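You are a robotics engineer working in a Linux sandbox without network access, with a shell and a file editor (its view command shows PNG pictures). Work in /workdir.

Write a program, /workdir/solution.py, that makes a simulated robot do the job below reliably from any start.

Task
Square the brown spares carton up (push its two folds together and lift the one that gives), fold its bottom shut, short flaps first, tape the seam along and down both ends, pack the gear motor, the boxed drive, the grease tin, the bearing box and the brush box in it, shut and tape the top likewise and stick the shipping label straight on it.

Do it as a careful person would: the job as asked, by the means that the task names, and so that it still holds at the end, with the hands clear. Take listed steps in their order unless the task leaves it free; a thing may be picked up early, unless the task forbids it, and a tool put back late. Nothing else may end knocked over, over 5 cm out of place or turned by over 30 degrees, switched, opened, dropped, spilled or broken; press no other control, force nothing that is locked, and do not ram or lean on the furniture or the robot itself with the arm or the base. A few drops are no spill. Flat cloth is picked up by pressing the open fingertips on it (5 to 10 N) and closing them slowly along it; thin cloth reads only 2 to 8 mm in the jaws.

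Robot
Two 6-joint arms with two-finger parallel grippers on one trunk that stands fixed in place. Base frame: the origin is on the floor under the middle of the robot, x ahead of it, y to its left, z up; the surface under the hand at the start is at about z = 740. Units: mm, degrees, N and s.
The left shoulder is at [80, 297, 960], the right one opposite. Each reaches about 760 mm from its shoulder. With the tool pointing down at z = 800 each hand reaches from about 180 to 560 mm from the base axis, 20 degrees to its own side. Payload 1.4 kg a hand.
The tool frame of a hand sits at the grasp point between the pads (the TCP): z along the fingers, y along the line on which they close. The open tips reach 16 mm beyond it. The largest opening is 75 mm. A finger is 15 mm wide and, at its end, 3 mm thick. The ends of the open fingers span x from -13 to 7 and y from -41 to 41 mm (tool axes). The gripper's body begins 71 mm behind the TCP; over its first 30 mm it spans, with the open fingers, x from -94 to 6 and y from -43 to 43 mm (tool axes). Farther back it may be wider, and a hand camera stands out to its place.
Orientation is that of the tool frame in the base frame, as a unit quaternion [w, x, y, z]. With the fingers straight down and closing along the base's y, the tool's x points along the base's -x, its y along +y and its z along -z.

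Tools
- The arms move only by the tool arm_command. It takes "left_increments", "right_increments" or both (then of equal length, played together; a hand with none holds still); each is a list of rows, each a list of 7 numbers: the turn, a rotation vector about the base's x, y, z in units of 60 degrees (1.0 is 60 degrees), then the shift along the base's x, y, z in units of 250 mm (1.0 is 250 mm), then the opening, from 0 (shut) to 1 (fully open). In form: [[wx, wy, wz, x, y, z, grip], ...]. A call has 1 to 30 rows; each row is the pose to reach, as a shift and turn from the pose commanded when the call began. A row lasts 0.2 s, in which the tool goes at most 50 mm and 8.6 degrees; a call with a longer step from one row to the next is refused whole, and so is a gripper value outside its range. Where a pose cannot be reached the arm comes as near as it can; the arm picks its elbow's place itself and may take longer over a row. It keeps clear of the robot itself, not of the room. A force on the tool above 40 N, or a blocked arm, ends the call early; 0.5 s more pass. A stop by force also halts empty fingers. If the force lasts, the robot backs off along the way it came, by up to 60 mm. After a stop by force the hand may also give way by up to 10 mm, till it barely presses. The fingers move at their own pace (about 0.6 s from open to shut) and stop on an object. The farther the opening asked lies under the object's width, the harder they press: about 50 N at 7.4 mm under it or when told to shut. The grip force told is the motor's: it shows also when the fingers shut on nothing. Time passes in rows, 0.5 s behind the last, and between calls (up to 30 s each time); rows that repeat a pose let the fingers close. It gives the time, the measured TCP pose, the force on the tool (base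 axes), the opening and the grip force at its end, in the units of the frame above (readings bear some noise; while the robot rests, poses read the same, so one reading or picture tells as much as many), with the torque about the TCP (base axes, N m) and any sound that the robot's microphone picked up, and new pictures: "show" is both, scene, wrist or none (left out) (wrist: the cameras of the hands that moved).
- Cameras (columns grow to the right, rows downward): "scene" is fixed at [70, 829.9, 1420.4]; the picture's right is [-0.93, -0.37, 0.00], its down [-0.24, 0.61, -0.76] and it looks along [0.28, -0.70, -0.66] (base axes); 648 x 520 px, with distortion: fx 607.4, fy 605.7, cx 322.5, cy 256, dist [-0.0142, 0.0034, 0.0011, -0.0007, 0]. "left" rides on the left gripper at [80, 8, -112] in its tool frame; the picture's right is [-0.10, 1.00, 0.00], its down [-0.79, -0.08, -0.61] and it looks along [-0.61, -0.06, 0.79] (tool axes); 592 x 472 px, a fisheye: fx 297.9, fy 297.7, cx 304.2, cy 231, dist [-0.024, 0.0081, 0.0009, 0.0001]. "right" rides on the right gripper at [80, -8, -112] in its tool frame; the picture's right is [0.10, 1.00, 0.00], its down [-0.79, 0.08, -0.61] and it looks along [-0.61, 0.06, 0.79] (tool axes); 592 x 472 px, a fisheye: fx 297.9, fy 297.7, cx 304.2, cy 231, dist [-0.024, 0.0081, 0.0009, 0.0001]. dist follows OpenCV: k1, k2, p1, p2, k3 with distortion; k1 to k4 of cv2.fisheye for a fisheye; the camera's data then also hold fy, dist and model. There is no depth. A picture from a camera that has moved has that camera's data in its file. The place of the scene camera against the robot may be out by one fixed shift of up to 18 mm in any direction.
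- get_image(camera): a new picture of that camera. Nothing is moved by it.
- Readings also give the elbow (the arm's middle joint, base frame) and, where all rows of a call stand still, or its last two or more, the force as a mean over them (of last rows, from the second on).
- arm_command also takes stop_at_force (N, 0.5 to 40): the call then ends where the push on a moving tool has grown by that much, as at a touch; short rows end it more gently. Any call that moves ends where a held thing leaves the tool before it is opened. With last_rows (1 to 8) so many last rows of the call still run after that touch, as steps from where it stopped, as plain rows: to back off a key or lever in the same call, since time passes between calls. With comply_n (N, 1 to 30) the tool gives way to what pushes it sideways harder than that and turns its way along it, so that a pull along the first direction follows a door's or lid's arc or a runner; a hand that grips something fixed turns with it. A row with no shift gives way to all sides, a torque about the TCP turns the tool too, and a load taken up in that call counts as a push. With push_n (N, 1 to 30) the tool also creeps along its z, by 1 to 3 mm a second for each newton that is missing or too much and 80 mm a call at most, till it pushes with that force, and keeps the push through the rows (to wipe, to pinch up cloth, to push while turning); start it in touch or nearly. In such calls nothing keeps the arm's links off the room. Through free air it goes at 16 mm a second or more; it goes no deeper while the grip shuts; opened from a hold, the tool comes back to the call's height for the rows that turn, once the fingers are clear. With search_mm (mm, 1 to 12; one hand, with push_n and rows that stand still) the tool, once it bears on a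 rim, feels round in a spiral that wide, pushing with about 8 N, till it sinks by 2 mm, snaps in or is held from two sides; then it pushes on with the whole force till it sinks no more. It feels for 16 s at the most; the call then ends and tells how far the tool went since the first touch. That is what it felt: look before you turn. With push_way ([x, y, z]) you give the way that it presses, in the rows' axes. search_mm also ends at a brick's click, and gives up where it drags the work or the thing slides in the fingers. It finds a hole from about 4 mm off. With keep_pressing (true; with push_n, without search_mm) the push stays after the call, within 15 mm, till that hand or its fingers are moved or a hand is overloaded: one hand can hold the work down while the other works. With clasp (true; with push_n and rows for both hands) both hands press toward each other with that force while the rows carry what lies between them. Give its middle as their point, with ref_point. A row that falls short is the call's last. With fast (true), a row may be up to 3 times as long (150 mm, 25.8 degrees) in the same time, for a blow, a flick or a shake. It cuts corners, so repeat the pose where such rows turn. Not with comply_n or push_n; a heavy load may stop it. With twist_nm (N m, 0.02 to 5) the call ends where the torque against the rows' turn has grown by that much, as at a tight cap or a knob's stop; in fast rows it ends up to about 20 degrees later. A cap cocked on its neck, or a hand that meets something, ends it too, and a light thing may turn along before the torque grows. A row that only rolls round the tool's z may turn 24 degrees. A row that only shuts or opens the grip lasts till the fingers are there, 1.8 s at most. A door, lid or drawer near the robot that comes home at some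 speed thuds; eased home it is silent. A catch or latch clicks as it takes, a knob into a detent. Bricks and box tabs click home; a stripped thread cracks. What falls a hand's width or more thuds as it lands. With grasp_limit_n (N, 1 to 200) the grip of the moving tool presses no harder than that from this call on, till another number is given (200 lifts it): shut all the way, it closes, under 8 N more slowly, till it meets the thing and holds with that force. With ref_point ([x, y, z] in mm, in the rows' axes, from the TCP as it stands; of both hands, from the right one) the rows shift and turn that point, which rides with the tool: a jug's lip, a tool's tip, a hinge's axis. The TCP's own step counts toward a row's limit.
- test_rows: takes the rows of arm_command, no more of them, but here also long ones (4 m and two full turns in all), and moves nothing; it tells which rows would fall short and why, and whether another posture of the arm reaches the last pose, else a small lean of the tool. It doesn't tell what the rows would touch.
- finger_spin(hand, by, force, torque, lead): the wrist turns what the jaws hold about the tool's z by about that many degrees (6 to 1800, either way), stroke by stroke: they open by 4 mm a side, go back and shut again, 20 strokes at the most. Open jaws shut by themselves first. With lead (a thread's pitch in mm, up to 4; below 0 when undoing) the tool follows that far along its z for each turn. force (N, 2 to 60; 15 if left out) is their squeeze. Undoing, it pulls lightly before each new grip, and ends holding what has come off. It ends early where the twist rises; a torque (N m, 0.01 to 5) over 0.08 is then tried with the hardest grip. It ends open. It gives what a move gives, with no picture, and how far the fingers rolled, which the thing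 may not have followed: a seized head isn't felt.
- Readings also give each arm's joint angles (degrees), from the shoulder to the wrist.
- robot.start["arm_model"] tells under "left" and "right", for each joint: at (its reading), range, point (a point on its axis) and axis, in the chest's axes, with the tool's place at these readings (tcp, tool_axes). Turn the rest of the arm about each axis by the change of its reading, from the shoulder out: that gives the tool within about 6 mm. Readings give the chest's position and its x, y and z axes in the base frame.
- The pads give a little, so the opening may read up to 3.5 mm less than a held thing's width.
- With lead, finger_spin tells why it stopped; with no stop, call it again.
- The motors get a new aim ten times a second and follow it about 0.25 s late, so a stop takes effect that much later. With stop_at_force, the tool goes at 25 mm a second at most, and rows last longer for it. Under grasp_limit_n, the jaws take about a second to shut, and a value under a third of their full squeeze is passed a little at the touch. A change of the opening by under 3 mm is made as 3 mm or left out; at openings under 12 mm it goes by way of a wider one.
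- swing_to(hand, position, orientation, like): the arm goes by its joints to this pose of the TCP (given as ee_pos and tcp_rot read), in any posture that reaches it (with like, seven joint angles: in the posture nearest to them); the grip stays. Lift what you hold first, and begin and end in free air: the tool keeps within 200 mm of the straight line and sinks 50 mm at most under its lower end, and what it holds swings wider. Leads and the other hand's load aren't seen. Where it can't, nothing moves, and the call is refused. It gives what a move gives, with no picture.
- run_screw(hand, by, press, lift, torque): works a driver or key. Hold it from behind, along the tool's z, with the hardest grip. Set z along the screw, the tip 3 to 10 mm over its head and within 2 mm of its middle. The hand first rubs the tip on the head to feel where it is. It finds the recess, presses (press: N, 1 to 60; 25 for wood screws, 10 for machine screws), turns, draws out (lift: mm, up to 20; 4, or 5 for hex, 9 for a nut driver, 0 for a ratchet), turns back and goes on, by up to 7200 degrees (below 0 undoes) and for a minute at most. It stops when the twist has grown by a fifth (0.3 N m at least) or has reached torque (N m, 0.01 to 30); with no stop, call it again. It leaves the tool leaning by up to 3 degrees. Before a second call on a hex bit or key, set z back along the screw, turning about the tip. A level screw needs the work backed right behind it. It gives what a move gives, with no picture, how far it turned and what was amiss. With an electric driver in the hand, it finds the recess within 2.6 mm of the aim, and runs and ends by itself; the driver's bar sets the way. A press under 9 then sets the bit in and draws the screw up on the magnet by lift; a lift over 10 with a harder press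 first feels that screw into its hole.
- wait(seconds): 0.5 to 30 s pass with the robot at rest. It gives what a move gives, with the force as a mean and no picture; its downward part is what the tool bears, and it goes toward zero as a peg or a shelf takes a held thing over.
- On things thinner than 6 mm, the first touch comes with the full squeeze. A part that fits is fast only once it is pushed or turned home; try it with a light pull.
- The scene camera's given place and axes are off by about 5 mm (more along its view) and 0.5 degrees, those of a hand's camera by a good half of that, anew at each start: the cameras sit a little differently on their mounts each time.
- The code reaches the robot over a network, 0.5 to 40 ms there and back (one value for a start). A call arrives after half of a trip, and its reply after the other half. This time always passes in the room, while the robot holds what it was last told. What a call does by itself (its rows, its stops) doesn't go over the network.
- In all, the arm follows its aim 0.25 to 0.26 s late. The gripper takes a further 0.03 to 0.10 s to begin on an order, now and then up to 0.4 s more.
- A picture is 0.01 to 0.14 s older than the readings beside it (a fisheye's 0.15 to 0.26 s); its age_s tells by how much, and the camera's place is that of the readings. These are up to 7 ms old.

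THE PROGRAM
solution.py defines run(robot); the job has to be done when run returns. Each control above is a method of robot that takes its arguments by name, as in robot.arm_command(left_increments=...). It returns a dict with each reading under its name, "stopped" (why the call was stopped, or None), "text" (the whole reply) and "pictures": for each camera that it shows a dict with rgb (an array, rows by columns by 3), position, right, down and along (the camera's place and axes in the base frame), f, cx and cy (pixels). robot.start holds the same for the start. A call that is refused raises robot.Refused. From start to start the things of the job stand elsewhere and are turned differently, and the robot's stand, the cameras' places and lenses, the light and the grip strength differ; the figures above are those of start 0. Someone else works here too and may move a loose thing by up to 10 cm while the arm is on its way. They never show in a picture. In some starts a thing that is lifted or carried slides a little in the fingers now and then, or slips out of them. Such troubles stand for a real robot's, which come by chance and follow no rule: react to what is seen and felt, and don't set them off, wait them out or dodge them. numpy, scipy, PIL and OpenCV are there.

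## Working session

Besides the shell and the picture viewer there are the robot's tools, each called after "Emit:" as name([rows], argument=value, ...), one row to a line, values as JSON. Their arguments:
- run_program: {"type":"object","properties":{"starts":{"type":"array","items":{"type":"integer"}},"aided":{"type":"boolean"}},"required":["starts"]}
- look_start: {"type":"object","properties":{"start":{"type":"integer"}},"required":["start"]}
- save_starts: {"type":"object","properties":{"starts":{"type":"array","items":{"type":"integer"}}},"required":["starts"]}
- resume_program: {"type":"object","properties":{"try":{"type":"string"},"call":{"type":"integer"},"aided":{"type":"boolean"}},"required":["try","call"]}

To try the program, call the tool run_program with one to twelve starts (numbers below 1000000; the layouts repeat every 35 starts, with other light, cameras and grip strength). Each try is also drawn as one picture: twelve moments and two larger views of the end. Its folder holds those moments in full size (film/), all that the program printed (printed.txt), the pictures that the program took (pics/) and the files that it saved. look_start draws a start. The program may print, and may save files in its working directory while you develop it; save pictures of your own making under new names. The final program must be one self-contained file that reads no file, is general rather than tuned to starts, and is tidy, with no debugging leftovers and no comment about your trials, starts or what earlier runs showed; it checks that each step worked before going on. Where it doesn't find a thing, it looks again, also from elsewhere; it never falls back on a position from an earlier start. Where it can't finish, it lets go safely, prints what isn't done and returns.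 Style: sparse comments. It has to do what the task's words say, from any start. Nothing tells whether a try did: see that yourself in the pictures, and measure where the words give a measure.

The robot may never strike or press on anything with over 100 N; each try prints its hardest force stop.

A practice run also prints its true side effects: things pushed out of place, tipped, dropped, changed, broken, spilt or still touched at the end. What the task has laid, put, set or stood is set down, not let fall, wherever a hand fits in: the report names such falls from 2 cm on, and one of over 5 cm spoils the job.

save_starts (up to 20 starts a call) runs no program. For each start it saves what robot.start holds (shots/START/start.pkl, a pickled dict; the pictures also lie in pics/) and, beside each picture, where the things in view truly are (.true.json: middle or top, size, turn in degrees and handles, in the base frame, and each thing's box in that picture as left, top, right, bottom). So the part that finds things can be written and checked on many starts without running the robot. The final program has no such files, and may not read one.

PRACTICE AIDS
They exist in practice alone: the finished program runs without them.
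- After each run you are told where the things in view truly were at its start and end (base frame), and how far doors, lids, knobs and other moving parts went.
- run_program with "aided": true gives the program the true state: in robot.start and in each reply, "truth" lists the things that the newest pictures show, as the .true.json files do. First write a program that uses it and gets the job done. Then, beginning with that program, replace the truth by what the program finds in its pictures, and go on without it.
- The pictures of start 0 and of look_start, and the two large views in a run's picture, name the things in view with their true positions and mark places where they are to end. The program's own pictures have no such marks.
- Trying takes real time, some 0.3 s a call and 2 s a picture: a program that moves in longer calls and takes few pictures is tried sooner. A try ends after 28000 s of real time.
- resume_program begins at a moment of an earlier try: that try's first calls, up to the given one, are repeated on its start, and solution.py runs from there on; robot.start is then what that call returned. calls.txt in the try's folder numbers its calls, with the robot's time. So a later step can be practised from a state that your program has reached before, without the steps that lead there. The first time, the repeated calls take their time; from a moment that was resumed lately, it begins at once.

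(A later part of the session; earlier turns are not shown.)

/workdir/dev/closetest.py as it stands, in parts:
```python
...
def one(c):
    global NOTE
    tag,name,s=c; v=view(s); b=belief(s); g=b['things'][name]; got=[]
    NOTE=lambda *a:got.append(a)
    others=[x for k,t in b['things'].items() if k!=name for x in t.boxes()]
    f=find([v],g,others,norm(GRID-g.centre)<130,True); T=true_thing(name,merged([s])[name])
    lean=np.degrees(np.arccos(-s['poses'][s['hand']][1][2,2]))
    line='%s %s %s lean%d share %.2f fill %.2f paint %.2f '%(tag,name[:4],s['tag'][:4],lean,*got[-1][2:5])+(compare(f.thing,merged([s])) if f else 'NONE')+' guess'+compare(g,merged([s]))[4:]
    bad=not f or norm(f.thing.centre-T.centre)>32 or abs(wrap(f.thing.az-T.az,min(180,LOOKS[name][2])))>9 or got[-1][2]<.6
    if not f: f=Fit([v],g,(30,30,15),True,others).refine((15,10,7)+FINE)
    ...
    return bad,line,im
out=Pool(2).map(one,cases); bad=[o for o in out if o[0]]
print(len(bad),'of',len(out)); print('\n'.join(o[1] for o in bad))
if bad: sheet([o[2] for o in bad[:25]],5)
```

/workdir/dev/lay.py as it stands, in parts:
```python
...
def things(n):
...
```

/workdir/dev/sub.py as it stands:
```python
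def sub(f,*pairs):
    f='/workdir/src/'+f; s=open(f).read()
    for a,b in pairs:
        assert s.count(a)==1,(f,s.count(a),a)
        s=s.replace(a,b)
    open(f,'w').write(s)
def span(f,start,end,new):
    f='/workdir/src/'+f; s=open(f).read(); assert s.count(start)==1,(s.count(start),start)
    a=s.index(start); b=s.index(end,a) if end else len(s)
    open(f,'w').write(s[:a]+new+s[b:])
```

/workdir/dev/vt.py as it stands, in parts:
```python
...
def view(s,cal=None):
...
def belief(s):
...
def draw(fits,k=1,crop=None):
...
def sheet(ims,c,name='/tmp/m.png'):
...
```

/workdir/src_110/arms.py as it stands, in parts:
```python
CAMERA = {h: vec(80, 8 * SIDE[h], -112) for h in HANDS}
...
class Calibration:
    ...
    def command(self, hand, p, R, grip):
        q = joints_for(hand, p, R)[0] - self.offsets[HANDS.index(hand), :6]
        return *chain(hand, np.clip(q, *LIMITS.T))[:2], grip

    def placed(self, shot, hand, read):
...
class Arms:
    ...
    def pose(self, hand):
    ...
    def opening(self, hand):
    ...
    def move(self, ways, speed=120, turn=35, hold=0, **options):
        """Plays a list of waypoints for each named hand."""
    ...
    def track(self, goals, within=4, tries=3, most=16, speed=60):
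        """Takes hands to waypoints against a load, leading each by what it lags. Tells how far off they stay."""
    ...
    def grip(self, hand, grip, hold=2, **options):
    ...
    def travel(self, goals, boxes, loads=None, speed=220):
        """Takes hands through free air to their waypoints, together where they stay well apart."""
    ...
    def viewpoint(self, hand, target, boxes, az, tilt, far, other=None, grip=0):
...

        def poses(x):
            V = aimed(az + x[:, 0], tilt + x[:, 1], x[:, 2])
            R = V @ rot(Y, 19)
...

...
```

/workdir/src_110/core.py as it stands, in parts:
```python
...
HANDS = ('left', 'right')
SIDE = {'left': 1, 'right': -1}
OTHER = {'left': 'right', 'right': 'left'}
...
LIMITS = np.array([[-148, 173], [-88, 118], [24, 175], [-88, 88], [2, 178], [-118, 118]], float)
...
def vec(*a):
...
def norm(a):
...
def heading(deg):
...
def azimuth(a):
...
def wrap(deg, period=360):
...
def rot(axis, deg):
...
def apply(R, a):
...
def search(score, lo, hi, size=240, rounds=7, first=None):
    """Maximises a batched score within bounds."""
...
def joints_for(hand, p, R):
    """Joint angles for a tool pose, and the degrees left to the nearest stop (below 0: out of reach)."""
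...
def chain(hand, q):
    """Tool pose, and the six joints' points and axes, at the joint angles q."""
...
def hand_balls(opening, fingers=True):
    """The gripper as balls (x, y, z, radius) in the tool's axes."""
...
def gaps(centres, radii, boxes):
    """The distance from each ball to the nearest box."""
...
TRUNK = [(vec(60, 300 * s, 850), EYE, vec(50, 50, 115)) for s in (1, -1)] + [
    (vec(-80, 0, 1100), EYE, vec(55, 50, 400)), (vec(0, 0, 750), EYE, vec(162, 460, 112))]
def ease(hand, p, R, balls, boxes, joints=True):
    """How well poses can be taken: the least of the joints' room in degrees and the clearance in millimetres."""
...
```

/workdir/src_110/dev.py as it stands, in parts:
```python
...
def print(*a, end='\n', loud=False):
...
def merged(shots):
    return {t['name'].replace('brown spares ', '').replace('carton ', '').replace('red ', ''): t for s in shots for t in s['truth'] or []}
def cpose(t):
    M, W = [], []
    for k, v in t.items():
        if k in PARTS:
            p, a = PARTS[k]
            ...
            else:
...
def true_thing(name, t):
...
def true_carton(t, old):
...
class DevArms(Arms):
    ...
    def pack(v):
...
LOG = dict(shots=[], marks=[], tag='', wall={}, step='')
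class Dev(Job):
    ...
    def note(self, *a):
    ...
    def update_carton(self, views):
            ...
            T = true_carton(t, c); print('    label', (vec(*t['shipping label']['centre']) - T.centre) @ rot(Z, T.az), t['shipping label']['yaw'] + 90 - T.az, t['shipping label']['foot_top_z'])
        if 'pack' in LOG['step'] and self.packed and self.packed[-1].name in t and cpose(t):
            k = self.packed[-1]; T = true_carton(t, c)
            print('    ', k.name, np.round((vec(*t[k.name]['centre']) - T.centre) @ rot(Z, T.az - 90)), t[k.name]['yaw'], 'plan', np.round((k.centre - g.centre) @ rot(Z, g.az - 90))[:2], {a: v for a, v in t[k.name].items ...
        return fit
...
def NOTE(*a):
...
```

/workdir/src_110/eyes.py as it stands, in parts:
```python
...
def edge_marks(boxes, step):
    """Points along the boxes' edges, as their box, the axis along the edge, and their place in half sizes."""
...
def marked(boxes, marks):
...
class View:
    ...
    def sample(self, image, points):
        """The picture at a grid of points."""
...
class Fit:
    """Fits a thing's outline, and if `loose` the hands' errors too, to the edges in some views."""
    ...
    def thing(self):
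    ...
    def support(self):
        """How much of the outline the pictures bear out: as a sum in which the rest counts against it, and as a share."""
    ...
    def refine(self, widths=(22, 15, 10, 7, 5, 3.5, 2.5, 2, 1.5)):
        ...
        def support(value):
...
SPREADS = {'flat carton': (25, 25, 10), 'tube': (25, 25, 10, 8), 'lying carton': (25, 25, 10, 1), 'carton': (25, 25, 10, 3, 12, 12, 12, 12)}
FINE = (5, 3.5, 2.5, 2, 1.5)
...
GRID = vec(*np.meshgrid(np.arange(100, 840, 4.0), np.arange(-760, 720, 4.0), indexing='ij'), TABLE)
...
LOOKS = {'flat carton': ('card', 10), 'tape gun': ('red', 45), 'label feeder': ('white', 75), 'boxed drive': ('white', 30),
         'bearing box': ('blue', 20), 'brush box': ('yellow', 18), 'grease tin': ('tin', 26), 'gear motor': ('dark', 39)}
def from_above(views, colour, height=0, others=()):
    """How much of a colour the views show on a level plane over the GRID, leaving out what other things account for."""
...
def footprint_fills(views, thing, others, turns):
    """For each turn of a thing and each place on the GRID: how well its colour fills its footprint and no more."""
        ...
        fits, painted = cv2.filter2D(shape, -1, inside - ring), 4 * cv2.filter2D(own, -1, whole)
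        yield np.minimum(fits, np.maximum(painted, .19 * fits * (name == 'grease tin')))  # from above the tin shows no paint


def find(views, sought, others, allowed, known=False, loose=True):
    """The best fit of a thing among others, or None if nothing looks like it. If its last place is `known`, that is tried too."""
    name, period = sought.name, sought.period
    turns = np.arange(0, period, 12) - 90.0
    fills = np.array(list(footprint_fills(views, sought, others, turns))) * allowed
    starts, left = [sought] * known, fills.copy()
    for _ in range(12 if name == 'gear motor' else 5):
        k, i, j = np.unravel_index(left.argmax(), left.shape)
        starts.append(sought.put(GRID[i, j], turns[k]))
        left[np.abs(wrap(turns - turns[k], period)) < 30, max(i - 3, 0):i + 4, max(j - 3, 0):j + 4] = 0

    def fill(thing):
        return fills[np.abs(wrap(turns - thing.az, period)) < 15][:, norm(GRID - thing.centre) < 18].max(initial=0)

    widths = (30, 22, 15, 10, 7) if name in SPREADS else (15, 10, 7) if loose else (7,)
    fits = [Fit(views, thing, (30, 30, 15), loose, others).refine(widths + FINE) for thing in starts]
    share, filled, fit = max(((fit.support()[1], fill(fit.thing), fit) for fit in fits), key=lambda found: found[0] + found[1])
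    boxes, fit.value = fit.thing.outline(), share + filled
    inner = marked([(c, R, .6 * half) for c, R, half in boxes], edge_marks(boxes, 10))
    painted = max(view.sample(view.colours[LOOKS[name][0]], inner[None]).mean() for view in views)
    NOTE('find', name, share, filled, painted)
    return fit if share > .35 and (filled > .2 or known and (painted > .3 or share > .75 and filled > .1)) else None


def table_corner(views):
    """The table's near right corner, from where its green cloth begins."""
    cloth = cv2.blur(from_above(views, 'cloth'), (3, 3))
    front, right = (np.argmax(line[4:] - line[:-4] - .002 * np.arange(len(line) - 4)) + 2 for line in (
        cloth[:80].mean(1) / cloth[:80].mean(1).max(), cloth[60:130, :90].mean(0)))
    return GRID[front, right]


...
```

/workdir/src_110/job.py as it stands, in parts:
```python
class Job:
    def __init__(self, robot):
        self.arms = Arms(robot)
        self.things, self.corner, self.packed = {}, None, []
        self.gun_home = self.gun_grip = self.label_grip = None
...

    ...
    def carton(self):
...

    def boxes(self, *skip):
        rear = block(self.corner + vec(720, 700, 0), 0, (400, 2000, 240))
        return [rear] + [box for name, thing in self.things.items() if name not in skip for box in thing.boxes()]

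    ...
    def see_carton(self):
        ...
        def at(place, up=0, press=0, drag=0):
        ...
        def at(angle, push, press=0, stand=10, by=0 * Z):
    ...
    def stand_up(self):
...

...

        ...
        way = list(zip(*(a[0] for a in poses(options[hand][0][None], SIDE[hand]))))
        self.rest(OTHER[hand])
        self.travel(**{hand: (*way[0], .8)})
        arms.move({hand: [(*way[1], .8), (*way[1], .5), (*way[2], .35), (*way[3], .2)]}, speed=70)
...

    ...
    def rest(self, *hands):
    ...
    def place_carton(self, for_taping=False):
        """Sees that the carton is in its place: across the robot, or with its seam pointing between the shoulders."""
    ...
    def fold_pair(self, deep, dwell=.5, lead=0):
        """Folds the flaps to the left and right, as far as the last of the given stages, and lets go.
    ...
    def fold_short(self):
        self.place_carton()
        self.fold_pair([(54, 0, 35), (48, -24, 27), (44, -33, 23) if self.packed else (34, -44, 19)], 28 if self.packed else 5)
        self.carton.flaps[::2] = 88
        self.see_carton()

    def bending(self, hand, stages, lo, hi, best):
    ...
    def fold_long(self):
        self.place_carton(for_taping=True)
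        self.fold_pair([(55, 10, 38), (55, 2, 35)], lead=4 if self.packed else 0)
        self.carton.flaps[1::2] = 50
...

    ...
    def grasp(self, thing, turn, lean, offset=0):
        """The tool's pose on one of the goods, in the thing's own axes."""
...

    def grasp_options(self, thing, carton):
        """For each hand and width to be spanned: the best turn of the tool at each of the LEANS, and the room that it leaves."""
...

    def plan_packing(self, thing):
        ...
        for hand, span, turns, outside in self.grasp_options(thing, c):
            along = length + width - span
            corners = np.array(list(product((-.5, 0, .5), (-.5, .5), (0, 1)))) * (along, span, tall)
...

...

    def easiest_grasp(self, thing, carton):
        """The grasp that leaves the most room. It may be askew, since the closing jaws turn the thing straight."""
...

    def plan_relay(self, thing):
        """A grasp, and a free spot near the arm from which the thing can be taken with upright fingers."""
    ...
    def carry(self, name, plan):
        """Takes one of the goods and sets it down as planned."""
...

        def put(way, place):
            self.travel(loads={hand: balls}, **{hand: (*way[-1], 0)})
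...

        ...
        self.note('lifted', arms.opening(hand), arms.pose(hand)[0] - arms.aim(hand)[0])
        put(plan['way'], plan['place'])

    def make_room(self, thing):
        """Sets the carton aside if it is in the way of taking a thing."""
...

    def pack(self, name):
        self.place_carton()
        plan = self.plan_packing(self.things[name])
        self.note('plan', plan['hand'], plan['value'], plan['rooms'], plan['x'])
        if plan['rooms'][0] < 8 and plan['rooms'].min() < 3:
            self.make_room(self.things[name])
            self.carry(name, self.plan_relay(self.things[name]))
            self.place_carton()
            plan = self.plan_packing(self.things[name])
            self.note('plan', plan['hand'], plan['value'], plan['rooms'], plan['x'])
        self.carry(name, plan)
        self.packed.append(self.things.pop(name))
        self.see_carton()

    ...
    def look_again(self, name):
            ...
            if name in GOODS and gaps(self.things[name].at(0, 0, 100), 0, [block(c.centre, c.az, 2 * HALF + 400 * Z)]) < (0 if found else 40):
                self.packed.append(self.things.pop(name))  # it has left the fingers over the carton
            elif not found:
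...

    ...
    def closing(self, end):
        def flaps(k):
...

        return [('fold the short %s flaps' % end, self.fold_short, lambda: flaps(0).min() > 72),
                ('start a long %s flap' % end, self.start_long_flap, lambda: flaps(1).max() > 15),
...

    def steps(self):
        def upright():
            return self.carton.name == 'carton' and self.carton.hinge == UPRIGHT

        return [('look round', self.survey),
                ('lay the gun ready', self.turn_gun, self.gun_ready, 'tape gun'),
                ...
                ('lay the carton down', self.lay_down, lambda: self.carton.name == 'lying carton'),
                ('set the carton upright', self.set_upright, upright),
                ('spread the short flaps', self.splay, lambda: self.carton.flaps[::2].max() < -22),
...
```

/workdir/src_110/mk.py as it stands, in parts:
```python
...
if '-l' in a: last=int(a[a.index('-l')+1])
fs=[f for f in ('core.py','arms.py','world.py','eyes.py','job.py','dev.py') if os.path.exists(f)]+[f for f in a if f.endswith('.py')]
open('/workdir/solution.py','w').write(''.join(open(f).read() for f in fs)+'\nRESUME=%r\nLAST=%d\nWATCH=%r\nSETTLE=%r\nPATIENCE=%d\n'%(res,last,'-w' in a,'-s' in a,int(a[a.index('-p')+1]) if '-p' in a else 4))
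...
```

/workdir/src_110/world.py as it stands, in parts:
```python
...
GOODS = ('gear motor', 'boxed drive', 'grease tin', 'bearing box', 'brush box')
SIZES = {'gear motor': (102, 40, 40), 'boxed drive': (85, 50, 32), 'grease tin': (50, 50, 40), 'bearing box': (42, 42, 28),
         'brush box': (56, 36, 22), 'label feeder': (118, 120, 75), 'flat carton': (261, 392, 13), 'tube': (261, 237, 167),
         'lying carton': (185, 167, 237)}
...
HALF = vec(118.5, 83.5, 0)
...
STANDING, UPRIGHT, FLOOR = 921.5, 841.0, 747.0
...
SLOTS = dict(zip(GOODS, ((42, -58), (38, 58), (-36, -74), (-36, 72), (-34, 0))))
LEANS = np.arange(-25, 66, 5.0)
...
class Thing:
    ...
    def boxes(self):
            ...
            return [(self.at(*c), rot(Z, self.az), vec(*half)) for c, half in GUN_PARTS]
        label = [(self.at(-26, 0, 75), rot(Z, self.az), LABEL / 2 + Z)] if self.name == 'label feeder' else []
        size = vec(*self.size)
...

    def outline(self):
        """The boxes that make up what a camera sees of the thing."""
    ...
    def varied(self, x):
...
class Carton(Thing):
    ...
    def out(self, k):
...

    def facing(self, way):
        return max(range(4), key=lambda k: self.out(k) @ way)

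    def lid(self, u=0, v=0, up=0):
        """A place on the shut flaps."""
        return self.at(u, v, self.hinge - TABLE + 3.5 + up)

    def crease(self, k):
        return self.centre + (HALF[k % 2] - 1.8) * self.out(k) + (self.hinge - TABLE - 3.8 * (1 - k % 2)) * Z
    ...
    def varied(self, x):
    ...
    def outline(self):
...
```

```bash
cd /workdir; cat > /tmp/e1.py <<'EOF'
exec(open('/workdir/dev/sub.py').read())
sub('arms.py',("""        return *chain(hand, np.clip(q, *LIMITS.T))[:2], grip
""","""        q += max(LIMITS[2, 0] - q[2], 0) * vec(0, -.49, 1, -.51, 0, 0)  # an overstretched arm falls short without sinking
        return *chain(hand, np.clip(q, *LIMITS.T))[:2], grip
"""))
sub('world.py',("LABEL / 2 + Z)]","LABEL / 2 + (6, 6, 5))]"),
("""    def facing(self, way):
        return max(range(4), key=lambda k: self.out(k) @ way)
""","""    def facing(self, way):
        return max(range(4), key=lambda k: self.out(k) @ way)

    def slot(self, thing):
        \"\"\"One of the goods as it is to lie in the carton.\"\"\"
        far = self.az + 90 * self.facing(X)
        return thing.put(self.centre + rot(Z, far) @ vec(*SLOTS[thing.name], 0), far + 90, FLOOR)
"""))
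sub('job.py',
("self.things, self.corner, self.packed = {}, None, []","self.things, self.corner = {}, None"),
("""        self.place_carton()
        self.fold_pair([(54, 0, 35), (48, -24, 27), (44, -33, 23) if self.packed else (34, -44, 19)], 28 if self.packed else 5)
        self.carton.flaps[::2] = 88
        self.see_carton()
""","""        deepest, dwell = ((44, -33, 23), 28) if self.upright() else ((34, -44, 19), 5)
        for _ in range(2):
            self.place_carton()
            self.fold_pair([(54, 0, 35), (48, -24, 27), deepest], dwell)
            self.carton.flaps[::2] = 88
            self.see_carton()
            if self.carton.flaps[::2].min() > 72:
                break
"""),
("lead=4 if self.packed else 0","lead=4 if self.upright() else 0"),
("lambda: flaps(0).min() > 72)","lambda: flaps(0).min() > 60)"),
("""        def upright():
            return self.carton.name == 'carton' and self.carton.hinge == UPRIGHT

""",""),
("self.set_upright, upright)","self.set_upright, self.upright)"),
("""    def boxes(self, *skip):
""","""    def upright(self):
        return self.carton.name == 'carton' and self.carton.hinge == UPRIGHT

    def boxes(self, *skip):
"""),
("""        self.packed.append(self.things.pop(name))
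        self.see_carton()""","""        del self.things[name]
        self.see_carton()"""),
("self.packed.append(self.things.pop(name))  # it has","del self.things[name]  # it has"),
)
span('job.py',"    def grasp_options(self, thing, carton):","            along = length + width - span",'''    def grasp_room(self, hand, thing, span, grasp, carton):
        """The room that the hand has on its way to a grasp, and that its camera has to see the thing."""
        A, boxes = rot(Z, thing.az), TRUNK + self.boxes(thing.name, 'carton') + carton.boxes(4.5)
        p, R = thing.centre + apply(A, grasp[0]), A @ grasp[1]
        rooms = [ease(hand, p - back * R[..., 2], R, hand_balls(span + 20), boxes) for back in (0, 25, 50, 75)]
        sight = p[..., None, :] + np.linspace(.1, .7, 7)[:, None] * apply(R, CAMERA[hand])[..., None, :]
        return np.min(rooms + [gaps(sight, 0, boxes).min(-1) - 8], 0)

    def grasp_options(self, thing, carton):
        """For each hand and width to be spanned: the best turn of the tool at each of the LEANS, and the room that it leaves."""
        length, width, _ = thing.size
        for hand, span in product(HANDS, {width, length}):
            if SIDE[hand] * thing.centre[1] > -60 and span < 60:
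                turns = np.arange(0, 360, 15 if thing.name == 'grease tin' else 90 if length == width else 180) + 90.0 * (span != width)
                room = self.grasp_room(hand, thing, span, self.grasp(thing, turns[:, None], LEANS), carton)
                yield hand, span, turns[room.argmax(0)], room.max(0)

    def plan_packing(self, thing):
        """The best grasp and way into the carton."""
        c, (length, width, tall) = self.carton, thing.size
        far, slot = c.out(c.facing(X)), c.slot(thing).centre
        left = np.cross(Z, far)
        packed = [box for name in GOODS if name not in self.things for box in c.slot(Thing(name, slot, 0)).boxes()]
        height = vec(0, 30, 70, 110, 150, 195)[:, None]
        plans = []
        for hand, span, turns, _ in self.grasp_options(thing, c):
''')
span('job.py',"            def poses(x):\n                lean, offset, ahead","    def easiest_grasp",'''            def grasp(x):
                return self.grasp(thing, turns[np.abs(LEANS - x[..., :1]).argmin(-1)], x[..., 0], x[..., 1] * play)

            def poses(x):
                lean, offset, ahead, aside, yaw, pitch, roll = x[:, :7].T
                p, R = self.grasp(thing, 0.0, lean, offset * play)
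                A = rot(Z, azimuth(-SIDE[hand] * left) + yaw) @ rot(X, roll) @ rot(-Y, pitch)
                low = apply(A[:, None], corners)[..., 2].min(1, keepdims=True)
                foot = slot + ahead[:, None] * far + aside[:, None] * left + (x[:, 11:] - low) * Z
                way = (foot + apply(A, p))[:, None] + height * (Z + x[:, None, 7:8] * far + x[:, None, 8:9] * left)
                share = (height[:, 0] / 195) ** 1.5
                B = rot(-left, x[:, 9:10] * share) @ rot(far, x[:, 10:11] * share) @ A[:, None]
                return way, B @ R[:, None], way[:, :, None] + apply(B[:, :, None], (corners - p[:, None])[:, None]), foot

            def rooms(x):
                p, R, load, foot = poses(x)
                walls = (HALF[:2] - 3.6 - np.abs((load[:, :-1] - c.centre) @ rot(Z, c.az))[..., :2]).min((1, 2, 3))
                reach, clear = joints_for(hand, p, R)[1].min(-1), ease(hand, p, R, hand_balls(span + 12), c.boxes(20), False).min(-1)
                others = np.minimum(gaps(load[:, :2], 0, packed).min((1, 2)), 3 + ease(hand, p[:, 0], R[:, 0], hand_balls(span + 12), packed, False))
                return np.stack([self.grasp_room(hand, thing, span, grasp(x), c), reach, clear, walls, others]), norm(foot - slot)

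            def score(x):
                room, off = rooms(x)
                tilt = np.hypot(x[:, 5], x[:, 6])
                lack = np.maximum(vec(10, 5, 11, 6, 5)[:, None] - room, 0)
                return -lack.sum(0) - .15 * off - .1 * tilt - np.maximum(tilt - 16, 0) - .05 * np.abs(x[:, 4]) - np.abs(x[:, 1]) - .2 * x[:, 11]

            x, value = search(score, (-25, -1, -8, -8, -10, -16, -16, -.3, -.4, -5, -25, 0), (20, 1, 8, 8, 10, 16, 16, .3, .4, 35, 25, 8), rounds=12)
            p, R = (a[0] for a in poses(x[None])[:2])
            plans.append(dict(value=value, hand=hand, span=span, grasp=grasp(x), way=list(zip(p, R)), rooms=rooms(x[None])[0][:, 0],
                              place=c.slot(thing), snug=10 * np.sign((slot - c.centre) @ far) * far))
        return max(plans, key=lambda plan: plan['value'])

''')
span('job.py',"        def put(way, place):","        self.rest(OTHER[hand])\n        self.travel(**{hand: (*at(75), wide)})",'''        def put(way, place, snug=0 * Z):
            self.travel(loads={hand: balls}, **{hand: (*way[-1], 0)})
            for start, by in ((-2, snug), (2, 2.2 * snug)):  # toward the wall, and more so if it comes to rest on a neighbour
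                down = [(p + share * by, R) for (p, R), share in zip(way, (1, 1, .5, 0, 0, 0))]
                arms.move({hand: [(*pose, 0) for pose in down[start:0:-1]]}, speed=80)
                arms.track({hand: (down[0][0] - 3 * Z, down[0][1], 0)}, tries=1, most=4, speed=35)
                self.note('down', arms.pose(hand)[0] - down[0][0])
                if arms.pose(hand)[0][2] < down[0][0][2] + 12:
                    break
            self.things[name], self.load, grip = place, None, min(1, (arms.opening(hand) + 13) / 75)
            arms.grip(hand, grip)
            arms.move({hand: [(*pose, grip) for pose in down[1:]]}, speed=90)

''')
sub('job.py',("put(plan['way'], plan['place'])","put(plan['way'], plan['place'], plan.get('snug', 0 * Z))"))
span('job.py',"    def pack(self, name):","        self.carry(name, plan)\n",'''    def pack(self, name):
        self.place_carton()
        plan = self.plan_packing(self.things[name])
        self.note('plan', plan['hand'], plan['value'], plan['rooms'])
        outside, inside = plan['rooms'][0], plan['rooms'][1:].min()
        if outside < 12 and inside < 3 or outside < 7.5 and self.easiest_grasp(self.things[name], self.carton)['value'] > outside or outside < 3:
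            self.make_room(self.things[name])
            self.carry(name, self.plan_relay(self.things[name]))
            self.place_carton()
            plan = self.plan_packing(self.things[name])
            self.note('plan', plan['hand'], plan['value'], plan['rooms'])
''')
sub('dev.py',("""self.packed and self.packed[-1].name in t and cpose(t):
            k = self.packed[-1]; T = true_carton(t, c)
            print('    ', k.name, np.round((vec(*t[k.name]['centre']) - T.centre) @ rot(Z, T.az - 90)), t[k.name]['yaw'], 'plan', np.round((k.centre - g.centre) @ rot(Z, g.az - 90))[:2], {a: v for a, v in t[k.name].items() if 'tilt' in a or 'lean' in a})""",
"""cpose(t):
            T = true_carton(t, c)
            for k in GOODS:
                if k not in self.things and k in t and (k in LOG['step'] or 'brush' in LOG['step']): print('    IN', k, np.round((vec(*t[k]['centre']) - T.centre) @ rot(Z, T.az - 90) - vec(*SLOTS[k], 7 + SIZES[k][2] / 2)), t[k]['yaw'], {a: v for a, v in t[k].items() if 'tilt' in a or 'lean' in a})"""))
span('eyes.py',"    widths = (30, 22, 15, 10, 7) if name in SPREADS","def table_corner",'''    if known and name == 'grease tin':
        starts += [sought.varied(18 * heading(az)) for az in range(0, 360, 60)]
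    widths = (30, 22, 15, 10, 7) if name in SPREADS else (15, 10, 7) if loose else (7,)
    fits = [Fit(views, thing, (30, 30, 15), loose, others).refine(widths + FINE) for thing in starts]
    for fit in fits:
        fit.expected = known and norm(fit.thing.centre - sought.centre) < 25 and abs(wrap(fit.thing.az - sought.az, period)) < 20
        fit.value = fit.support()[1] + fill(fit.thing) + .15 * fit.expected
    fit = max(fits, key=lambda fit: fit.value)
    share, filled, boxes = fit.support()[1], fill(fit.thing), fit.thing.outline()
    inner = marked([(c, R, .6 * half) for c, R, half in boxes], edge_marks(boxes, 10))
    painted = max(view.sample(view.colours[LOOKS[name][0]], inner[None]).mean() for view in views)
    NOTE('find', name, share, filled, painted)
    return fit if share > .35 and (filled > .2 or known and (painted > .3 or share + filled + .15 * fit.expected > .87)) else None


''')
EOF
python /tmp/e1.py && python /tmp/t30.py; sed -i 's/min(180,LOOKS\[name\]\[2\])/min(180,g.period)/' dev/closetest.py
```

```text
110_start30 443.6 gear(-5,8,-6)
   own (np.float64(23.349831630224777), np.float64(0.7486606370393027)) [  1.4 -10.1   0. ] 6.737231681303868
    find gear motor 0.75 0.77 0.24
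   best (np.float64(23.34685189040128), np.float64(0.748664352659563)) 1.665183362726549 [  1.4 -10.3   0. ] 6.888671292667988
110_start30 445.9 gear(-4,-2,1)
   own (np.float64(19.33432611411741), np.float64(0.65402973930979)) [ 3.8  1.9 -0.6] -0.2066152347798056
    find gear motor 0.65 0.76 0.24
   best (np.float64(19.338505544383533), np.float64(0.6540384318230283)) 1.5645870234367978 [ 3.9  2.  -0.6] -0.1833286053776959
110_start30 448.9 gear(-29,-4,10)
   own (np.float64(16.791151118482645), np.float64(0.6771606531634755)) [-4.5 -0.6  3.1] 0.1910512760207439
    find gear motor 0.68 0.73 0.28
   best (np.float64(16.756501315743588), np.float64(0.6771684034174211)) 1.5525047166651018 [-4.3 -0.8  3.1] 360.2403554485267
110_start26 529.9 grea(-15,-6,0)
   own (np.float64(0.254931589001571), np.float64(0.3157175461252887)) [-4.  -4.7  0. ] 1.6288285014503998
    find grease tin 0.95 0.07 0.00
   best (np.float64(10.728349935638304), np.float64(0.9473387620890001)) 1.1699222735607484 [  6.9 -16.7   0. ] 0.30417867586540126
110_start26 551.1 grea(-13,-27,0)
   own (np.float64(11.87099962821019), np.float64(0.9473475466971761)) [3.  2.  5.8] 2.5369740817415476
    find grease tin 0.95 0.08 0.00
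   best (np.float64(11.746240834822975), np.float64(0.9473480216607528)) 1.1808911583766417 [3.4 1.9 5.8] -10.422875365334107
110_start25 484.6 grea(-2,9,0)
   own (np.float64(-8.019555004700049), np.float64(0.13921561974336522)) [-0.9 -0.2  0. ] -2.659287189693927
    find grease tin 0.95 0.17 0.00
   best (np.float64(17.59749700497703), np.float64(0.9473062997054379)) 1.1190096979331297 [ -2.9 -25.6   0. ] -2.911109242257595
110_start25 486.9 grea(-5,-17,0)
   own (np.float64(12.87179249678334), np.float64(0.738979367117055)) [0.9 9.7 6.9] -2.175788536897187
    find grease tin 0.74 0.18 0.00
   best (np.float64(12.87179249678334), np.float64(0.738979367117055)) 1.0659616358081179 [0.9 9.7 6.9] -2.175788536897187
```

```bash
cd /workdir; cat > /tmp/e2.py <<'EOF'
exec(open('/workdir/dev/sub.py').read())
span('eyes.py',"def find(views, sought","def table_corner",'''def find(views, sought, others, allowed, known=False, loose=True):
    """The best fit of a thing among others, or None if nothing looks like it. If its last place is `known`, that is tried too."""
    name, period = sought.name, sought.period
    turns = np.arange(0, period, 12) - 90.0
    fills = np.array(list(footprint_fills(views, sought, others, turns))) * allowed
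    starts, left = [sought] * known, fills.copy()
    if known and name == 'grease tin':
        starts += [sought.varied(18 * heading(az)) for az in range(0, 360, 60)]
    for _ in range(12 if name == 'gear motor' else 5):
        k, i, j = np.unravel_index(left.argmax(), left.shape)
        starts.append(sought.put(GRID[i, j], turns[k]))
        left[np.abs(wrap(turns - turns[k], period)) < 30, max(i - 3, 0):i + 4, max(j - 3, 0):j + 4] = 0

    def fill(thing):
        return fills[np.abs(wrap(turns - thing.az, period)) < 15][:, norm(GRID - thing.centre) < 18].max(initial=0)

    def worth(fit):
        expected = known and norm(fit.thing.centre - sought.centre) < 25 and abs(wrap(fit.thing.az - sought.az, period)) < 20
        return fit.support()[1] + fill(fit.thing) + .15 * expected

    widths = (30, 22, 15, 10, 7) if name in SPREADS else (15, 10, 7) if loose else (7,)
    fit = max((Fit(views, thing, (30, 30, 15), loose, others).refine(widths + FINE) for thing in starts), key=worth)
    fit.value, share, boxes = worth(fit), fit.support()[1], fit.thing.outline()
    inner = marked([(c, R, .6 * half) for c, R, half in boxes], edge_marks(boxes, 10))
    painted = max(view.sample(view.colours[LOOKS[name][0]], inner[None]).mean() for view in views)
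    NOTE('find', name, share, fill(fit.thing), painted)
    return fit if share > .35 and (fill(fit.thing) > .2 or known and (painted > .3 or fit.value > .87)) else None


''')
EOF
python /tmp/e2.py && time python dev/closetest.py; cat dev/dry.py; cat dev/dryall.sh
```

```text
9 of 148
106_start14:50 grea conf lean18 share 0.95 fill 0.18 paint 0.00 grea(26,-49,0) guess(12,-51,0)
106_start16:54 grea conf lean12 share 0.42 fill 0.00 paint 0.00 NONE guess(-13,160,0)
106_start16:57 grea look lean22 share 0.22 fill 0.00 paint 0.00 NONE guess(-13,160,0)
106_start19:59 grea conf lean10 share 0.44 fill 0.14 paint 0.00 NONE guess(-4,-22,0)
106_start19:64 grea conf lean9 share 0.43 fill 0.14 paint 0.00 NONE guess(-5,-19,0)
106_start22:81 brus conf lean65 share 0.47 fill 0.00 paint 1.00 brus(15,-8,-8) guess(11,-3,-2)
106_start22:85 brus conf lean64 share 0.53 fill 0.00 paint 1.00 brus(13,-5,-3) guess(14,-3,-2)
106_start24:62 grea conf lean9 share 0.55 fill 0.12 paint 0.00 NONE guess(10,5,0)
106_start24:79 brus conf lean34 share 0.46 fill 0.72 paint 0.89 brus(-16,5,2) guess(44,66,2)
# dry run with an ideal robot; the carton is where the program believes it. dry.py START...
import os; os.environ['OMP_NUM_THREADS']=os.environ['OPENBLAS_NUM_THREADS']='1'
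import sys,pickle,json,glob,time,numpy as np,importlib.util
from scipy.spatial.transform import Rotation as Rot
import types; m=types.ModuleType('sol'); sys.modules['sol']=m; exec(compile(open('/workdir/solution.py').read().replace('*tips())) > 14','*tips())) > -999').replace('*tips())) < 335','*tips())) < 0'),'/workdir/solution.py','exec'),m.__dict__)
def truth(n):
    o={}
    for f in glob.glob('/workdir/shots/%d/pics/*.true.json'%n):
        for t in json.load(open(f))['things']: o[t['name']]=t
    f='/workdir/data/survey%d.pkl'%n
    if os.path.exists(f):
        for s in pickle.load(open(f,'rb')):
            for t in s['truth']: o[t['name']]=t
    if 'label feeder' not in o:
        l=o['shipping label']; o['label feeder']=dict(l,name='label feeder',centre=list(np.array(l['centre'])+26*m.heading(l['yaw']+90)))
    if 'brown spares carton' not in o and 'brown spares carton inside top' in o:
        l=o['brown spares carton inside top']; o['brown spares carton']=dict(l,name='brown spares carton',centre=list(np.array(l['centre'])+45*m.heading(l['yaw']+90)))
    if 'red tape gun' not in o:
        c=o['brown spares carton']; print('gun guessed'); o['red tape gun']=dict(name='red tape gun',centre=[c['centre'][0]+60,c['centre'][1]-390,0],yaw=10)
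    return list(o.values())
class R:
    Refused=RuntimeError
    def __init__(s,n):
        s.start=pickle.load(open('/workdir/shots/%d/start.pkl'%n,'rb')); s.s=dict(s.start); s.s.update(text='',stopped=None,truth=truth(n)); s.low={}; s.n=n
        s.s['pictures']={k:dict(rgb=np.zeros((4,4,3),'u1')) for k in ('scene','left','right')}
    def arm_command(s,**k):
        for h in('left','right'):
            r=k.get(h+'_increments')
            if r:
                A=np.vstack([np.zeros(7),r]); assert len(r)<=30
                assert np.linalg.norm(np.diff(A[:,3:6],axis=0),axis=1).max()*250<=50
                q=s.s[h+'_tcp_rot']; Q=Rot.from_rotvec(np.radians(60)*A[:,:3])*Rot.from_quat([*q[1:],q[0]]); P=np.array(s.s[h+'_ee_pos'])+250*A[:,3:6]
                assert np.degrees((Q[1:]*Q[:-1].inv()).magnitude()).max()<=8.6
                J,room=m.joints_for(h,P,Q.as_matrix()); i=room.argmin(); key=(m.LOG['step'],h)
                if room[i]<2 and room[i]<s.low.get(key,(99,))[0]: s.low[key]=(round(room[i]),P[i].round(),J[i].round())
                Q=Q[-1].as_quat(); s.s[h+'_tcp_rot']=[Q[3],*Q[:3]]; s.s[h+'_ee_pos']=list(P[-1]); s.s[h+'_opening']=max(75*r[-1][6],getattr(s,'held',2.7)); n=len(A)
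        s.s['time_s']+=n*.2+.3
        return dict(s.s)
    def get_image(s,camera): return dict(s.s)
    def wait(s,seconds): s.s['time_s']+=seconds; return dict(s.s)
D=m.Dev; m.print=lambda *a,loud=False,**k: print(*a,**k)
m.WATCH=False; m.RESUME=''
if os.path.exists('/workdir/dev/drypatch.py'): exec(open('/workdir/dev/drypatch.py').read())
os.chdir('/tmp')
for n in map(int,sys.argv[1:]):
    print('== start',n); t=time.time(); r=R(n); m.LOG.update(shots=[],marks=[]); m.run(r)
    for k,v in r.low.items(): print('  !! REACH',k,*v)
    print('  sim %.0f s, cpu %.0f s'%(r.s['time_s'],time.time()-t))
#!/bin/bash
# dryall.sh [starts]: dry runs on two cores into /tmp/dry/N.txt
mkdir -p /tmp/dry; cd /workdir
echo ${@:-$(seq 0 34)} | tr ' ' '\n' | xargs -P2 -I{} sh -c 'python3 dev/dry.py {} > /tmp/dry/{}.txt 2>&1'
real	0m31.209s
user	1m0.551s
sys	0m0.614s
```

View /tmp/m.png

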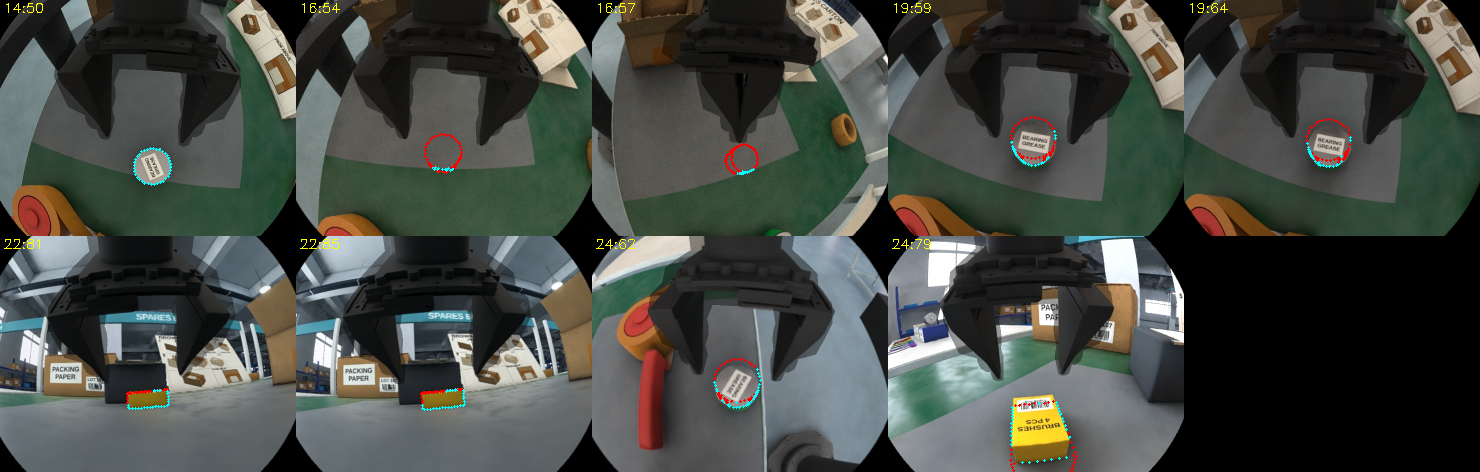

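```bash
cd /workdir/src; cat ../dev/drypatch.py; ./mk.py -w -p 5; cd ..; time dev/dryall.sh 0 1 2 3 4 6 7 8 9 10 11 12 13 14 15 16 17 18 19 20 21 22 23 24 25; grep -h "FAILED\|AGAIN\|Error\|Traceback" /tmp/dry/*.txt | cut -c1-200 | head; for n in 0 1 2 3 4 6 7 8 9 10 11 12 13 14 15 16 17 18 19 20 21 22 23 24 25; do echo -n "$n: relay $(grep -c '  relay' /tmp/dry/$n.txt) $(tail -1 /tmp/dry/$n.txt);"; done
```

```text
D.views=lambda j,*h:[None]*len(h)
D.spot=lambda j,*a:True
D.update_carton=lambda j,v:True
D.roller_miss=lambda j,r:m.vec(0,0,0)
m.is_taped=lambda v,c:m.LOG['step'].startswith('tape')
m.is_labelled=lambda v,c:'label' in m.LOG['step']
m.SETTLE=False
def _upd(j,v): j.guesses=[]; return True
D.update_carton=_upd
def _survey(j):
    t=m.merged([j.arms.robot.s]); f=m.true_flat(t) if any(k.endswith('wall') for k in t) else None
    if f is None or 'carton' in t: c=t['carton']; az=c['yaw']+90; f=m.Thing('flat carton',m.vec(*c['centre'])-80*m.heading(az+90),az)
    j.things={k:m.true_thing(k,t[k]) for k in m.GOODS+('tape gun','label feeder') if k in t}; j.things['carton']=f
    n=j.arms.robot.n; C=json.load(open('/workdir/data/corners.json'))
    j.corner=m.vec(*C.get(str(n),(f.at(0,80)[0]-170,f.at(0,80)[1]-800)),740)
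    j.arms.travel({h:(m.vec(290,290*m.SIDE[h],1040),m.aimed(-15*m.SIDE[h],25),0) for h in m.HANDS},[])
D.survey=_survey
_grip=m.DevArms.grip
def grip(a,hand,g,**k):
    import inspect
    v=_grip(a,hand,g,**k); f=inspect.stack()[1]
    return 22 if f.function=='take_gun' else f.frame.f_locals['plan']['span'] if f.function=='carry' else v
m.DevArms.grip=grip
Traceback (most recent call last):
KeyError: 'brown spares carton inside top'
Traceback (most recent call last):
KeyError: 'brown spares carton inside top'
Traceback (most recent call last):
KeyError: 'brown spares carton inside top'
0: relay 1   sim 803 s, cpu 28 s;1: relay 0   sim 791 s, cpu 25 s;2: relay 2   sim 855 s, cpu 28 s;3: relay 1   sim 803 s, cpu 24 s;4: relay 2   sim 880 s, cpu 27 s;6: relay 1   sim 807 s, cpu 24 s;7: relay 0   sim 796 s, cpu 23 s;8: relay 2   sim 836 s, cpu 29 s;9: relay 1   sim 818 s, cpu 25 s;10: relay 0   sim 795 s, cpu 24 s;11: relay 2   sim 833 s, cpu 27 s;12: relay 1   sim 811 s, cpu 26 s;13: relay 1   sim 838 s, cpu 26 s;14: relay 0   sim 793 s, cpu 26 s;15: relay 0   sim 788 s, cpu 24 s;16: relay 1   sim 812 s, cpu 28 s;17: relay 1   sim 808 s, cpu 27 s;18: relay 2   sim 834 s, cpu 29 s;19: relay 0   sim 789 s, cpu 25 s;20: relay 0   sim 787 s, cpu 24 s;21: relay 0   sim 790 s, cpu 24 s;22: relay 2   sim 847 s, cpu 27 s;23: relay 3   sim 858 s, cpu 30 s;24: relay 2   sim 830 s, cpu 26 s;25: relay 1   sim 812 s, cpu 24 s;
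real	5m34.048s
user	10m39.727s
sys	0m10.004s
```

```bash
cd /workdir; grep -l KeyError /tmp/dry/*.txt; cat > /tmp/mk.py <<'EOF'
exec(open('/workdir/dev/vt.py').read())
cases=pickle.load(open('/workdir/data/closeups.pkl','rb')); cases=[c for c in cases if c[0][:3] not in('108','110')]
for d in sorted(glob.glob('/workdir/runs/108_*')+glob.glob('/workdir/runs/110_*')):
    if not os.path.exists(d+'/log.pkl'): continue
    for i,s in enumerate(pickle.load(open(d+'/log.pkl','rb'))['shots']):
        if s['tag']=='confirm/carry':
            b=belief(s); p,R=s['poses'][s['hand']][:2]
            name=min((k for k in b['things'] if k in GOODS),key=lambda k:norm(b['things'][k].centre-p-60*R[:,2]))
            if name in merged([s]): cases.append(('%s:%d'%(d.split('/')[-1],i),name,s))
print(len(cases)); pickle.dump(cases,open('/workdir/data/closeups.pkl','wb'))
EOF
python /tmp/mk.py; cat > /tmp/e3.py <<'EOF'
exec(open('/workdir/dev/sub.py').read())
sub('eyes.py',("""        yield np.minimum(fits, np.maximum(painted, .19 * fits * (name == 'grease tin')))  # from above the tin shows no paint
""","""        yield np.minimum(fits, painted)


def lid_fills(views, others):
    \"\"\"From above the tin shows no paint, but the white label in the middle of its lid.\"\"\"
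    r = 4 * np.hypot(*np.mgrid[-8:9, -8:9])
    inside, ring = (np.float32(part / part.sum()) for part in (r < 15, (r > 21) & (r < 31)))
    return .7 * cv2.filter2D(np.float32(from_above(views, 'white', 40, others)), -1, inside - 1.5 * ring)
"""),
("""    fills = np.array(list(footprint_fills(views, sought, others, turns))) * allowed
    starts, left = [sought] * known, fills.copy()
    if known and name == 'grease tin':
        starts += [sought.varied(18 * heading(az)) for az in range(0, 360, 60)]
""","""    fills = allowed * np.maximum(list(footprint_fills(views, sought, others, turns)), lid_fills(views, others) if known and name == 'grease tin' else 0)
    starts, left = [sought] * known, fills.copy()
"""))
EOF
python /tmp/e3.py; sed -i "s/^print(len(bad)/if len(sys.argv)>1: print(*[o[1].split(' ',3)[3] for o in out[::4]],sep='\\\\n')\nprint(len(bad)/" dev/closetest.py;  time python dev/closetest.py grea
```

```text
/tmp/dry/27.txt
/tmp/dry/28.txt
/tmp/dry/30.txt
457
lean18 share 0.95 fill 0.37 paint 0.00 grea(25,-49,0) guess(12,-51,0)
lean11 share 0.96 fill 0.54 paint 0.00 grea(0,-3,0) guess(1,-4,0)
lean12 share 0.28 fill 0.00 paint 0.00 NONE guess(-13,160,0)
lean12 share 0.96 fill 0.41 paint 0.00 grea(6,-4,0) guess(2,-1,0)
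lean39 share 0.97 fill 0.28 paint 0.28 grea(25,-2,0) guess(-4,11,0)
lean18 share 0.95 fill 0.31 paint 0.00 grea(5,3,0) guess(28,3,0)
lean10 share 0.96 fill 0.50 paint 0.00 grea(-3,-22,0) guess(-14,-13,0)
lean9 share 0.42 fill 0.46 paint 0.00 grea(-6,-12,0) guess(-5,-19,0)
lean12 share 0.96 fill 0.53 paint 0.00 grea(-3,-1,0) guess(-1,6,0)
lean20 share 0.96 fill 0.54 paint 0.06 grea(-3,-22,0) guess(-15,3,0)
lean15 share 0.95 fill 0.37 paint 0.00 grea(-12,-12,0) guess(-3,-11,0)
lean64 share 0.98 fill 0.00 paint 0.60 grea(22,-12,0) guess(-3,5,0)
lean9 share 0.96 fill 0.50 paint 0.00 grea(10,5,0) guess(26,3,0)
lean26 share 0.97 fill 0.40 paint 0.00 grea(6,-8,0) guess(1,-7,0)
lean6 share 0.94 fill 0.36 paint 0.00 grea(-13,-12,0) guess(-12,-17,0)
lean12 share 0.90 fill 0.53 paint 0.00 grea(12,8,0) guess(14,4,0)
lean6 share 0.55 fill 0.53 paint 0.00 grea(-6,-19,0) guess(-7,-16,0)
lean8 share 0.97 fill 0.42 paint 0.00 grea(-10,-10,0) guess(-11,-9,0)
lean11 share 0.93 fill 0.42 paint 0.00 grea(9,9,0) guess(7,9,0)
lean17 share 0.96 fill 0.48 paint 0.00 grea(-12,-24,0) guess(-13,-28,0)
lean10 share 0.92 fill 0.46 paint 0.00 grea(7,8,0) guess(8,5,0)
lean15 share 0.94 fill 0.42 paint 0.00 grea(8,5,0) guess(6,5,0)
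lean45 share 0.86 fill 0.12 paint 0.50 grea(18,6,0) guess(16,-6,0)
lean10 share 0.74 fill 0.49 paint 0.00 grea(-4,-6,0) guess(-5,-17,0)
lean19 share 0.96 fill 0.52 paint 0.10 grea(-8,-22,0) guess(-10,-23,0)
lean13 share 0.52 fill 0.52 paint 0.00 grea(2,12,0) guess(16,11,0)
lean8 share 0.95 fill 0.52 paint 0.00 grea(-20,-9,0) guess(8,-92,0)
lean5 share 0.97 fill 0.33 paint 0.01 grea(-10,-6,0) guess(-9,-10,0)
lean12 share 0.96 fill 0.28 paint 0.00 grea(7,8,0) guess(6,7,0)
lean15 share 0.96 fill 0.46 paint 0.00 grea(10,-4,0) guess(11,-3,0)
8 of 119
106_start14:50 grea conf lean18 share 0.95 fill 0.37 paint 0.00 grea(25,-49,0) guess(12,-51,0)
106_start16:54 grea conf lean12 share 0.28 fill 0.00 paint 0.00 NONE guess(-13,160,0)
106_start16:57 grea look lean22 share 0.33 fill 0.04 paint 0.04 NONE guess(-13,160,0)
106_start19:59 grea conf lean10 share 0.44 fill 0.45 paint 0.00 grea(-5,-13,0) guess(-4,-22,0)
106_start19:64 grea conf lean9 share 0.42 fill 0.46 paint 0.00 grea(-6,-12,0) guess(-5,-19,0)
106_start24:62 grea conf lean9 share 0.56 fill 0.45 paint 0.00 grea(10,4,0) guess(10,5,0)
108_start19:55 grea conf lean6 share 0.55 fill 0.53 paint 0.00 grea(-6,-19,0) guess(-7,-16,0)
110_start28:59 grea conf lean13 share 0.52 fill 0.52 paint 0.00 grea(2,12,0) guess(16,11,0)
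real	0m18.033s
user	0m35.021s
sys	0m0.281s
```

```bash
cd /workdir; time python dev/closetest.py | cut -c1-130; cd src; ./mk.py -w -p 5
```

```text
16 of 457
106_start14:50 grea conf lean18 share 0.95 fill 0.37 paint 0.00 grea(25,-49,0) guess(12,-51,0)
106_start16:54 grea conf lean12 share 0.28 fill 0.00 paint 0.00 NONE guess(-13,160,0)
106_start16:57 grea look lean22 share 0.33 fill 0.04 paint 0.04 NONE guess(-13,160,0)
106_start19:59 grea conf lean10 share 0.44 fill 0.45 paint 0.00 grea(-5,-13,0) guess(-4,-22,0)
106_start19:64 grea conf lean9 share 0.42 fill 0.46 paint 0.00 grea(-6,-12,0) guess(-5,-19,0)
106_start22:81 brus conf lean65 share 0.47 fill 0.00 paint 1.00 brus(15,-8,-8) guess(11,-3,-2)
106_start22:85 brus conf lean64 share 0.53 fill 0.00 paint 1.00 brus(13,-5,-3) guess(14,-3,-2)
106_start24:62 grea conf lean9 share 0.56 fill 0.45 paint 0.00 grea(10,4,0) guess(10,5,0)
106_start24:79 brus conf lean34 share 0.46 fill 0.72 paint 0.89 brus(-16,5,2) guess(44,66,2)
108_start15:46 gear conf lean6 share 0.79 fill 0.74 paint 0.23 gear(-54,-15,0) guess(-51,-4,-1)
108_start19:55 grea conf lean6 share 0.55 fill 0.53 paint 0.00 grea(-6,-19,0) guess(-7,-16,0)
108_start25:55 bear conf lean24 share 0.52 fill 0.44 paint 0.50 bear(6,10,1) guess(-54,35,1)
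108_start26:46 gear conf lean7 share 0.73 fill 0.75 paint 0.24 gear(-56,-4,0) guess(-55,7,3)
110_start28:59 grea conf lean13 share 0.52 fill 0.52 paint 0.00 grea(2,12,0) guess(16,11,0)
110_start30:52 gear conf lean8 share 0.68 fill 0.73 paint 0.28 gear(-33,-5,10) guess(-29,-4,10)
110_start30:53 gear conf lean8 share 0.67 fill 0.69 paint 0.43 gear(-33,-5,9) guess(-33,-4,10)
real	1m19.201s
user	2m36.012s
sys	0m0.565s
```

```bash
cd /workdir; grep -h -o "corner.*" runs/10[6-9]_*/log.txt runs/110_*/log.txt | grep -o "gear([^)]*)" | tr '\n' ' '; cat > /tmp/t31.py <<'EOF'
exec(open('/workdir/dev/vt.py').read())
def NOTE(*a): pass
cases=[c for c in pickle.load(open('/workdir/data/closeups.pkl','rb')) if c[1]=='gear motor']
ims=[]
for tag,name,s in cases:
    if tag in ('108_start15:46','108_start26:46','110_start30:52','108_start15:45'):
        v=view(s); b=belief(s); g=b['things'][name]; others=[x for k,t in b['things'].items() if k!=name for x in t.boxes()]
        t=merged([s])[name]; T=true_thing(name,t)
        fs=[Fit([v],T.put(T.centre,T.az+d),(30,30,15),True,others).refine((15,10,7)+FINE) for d in (0,180)]+[Fit([v],g,(30,30,15),True,others).refine((15,10,7)+FINE)]
        print(tag,t['yaw'],g.az,[(np.round(f.support(),2),round(f.thing.az)) for f in fs])
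        ims+=[draw([f])[0][100:420,120:480] for f in fs]
sheet(ims,3)
EOF
python /tmp/t31.py
```

```text
gear(-16,-2,-5) gear(-24,-1,0) gear(-1,3,-2) gear(-1,-2,2) gear(0,3,2) gear(-14,-14,-1) gear(1,3,-1) gear(-1,8,0) gear(-7,2,1) gear(-12,11,0) gear(-36,12,-1) gear(2,2,0) gear(-51,-4,-1) gear(-2,3,-2) gear(1,-5,2) gear(2,1,2) gear(-13,-15,0) gear(-7,4,0) gear(-10,3,-1) gear(3,1,1) gear(-17,-2,1) gear(10,4,4) gear(-4,5,3) gear(-10,-1,2) gear(2,3,2) gear(-7,4,0) gear(-36,12,-1) gear(3,2,1) gear(-17,0,0) gear(-3,5,2) gear(-5,8,-6) gear(-15,-2,3) gear(-4,2,-1) gear(-1,14,-3) gear(3,0,2) gear(-12,3,0) 108_start15:46 97.0 185.74054633565575 [(array([6.4, 0.6]), 4), (array([-2.9,  0.4]), 185), (array([18.7,  0.8]), 187)]
108_start26:46 19.0 -67.96918937032261 [(array([-0.3,  0.3]), -65), (array([-0.6,  0.3]), 118), (array([15.5,  0.6]), -71)]
110_start30:52 81.0 -179.20180628850395 [(array([19.2,  0.6]), -9), (array([10.8,  0.7]), 181), (array([16.7,  0.7]), -179)]
```

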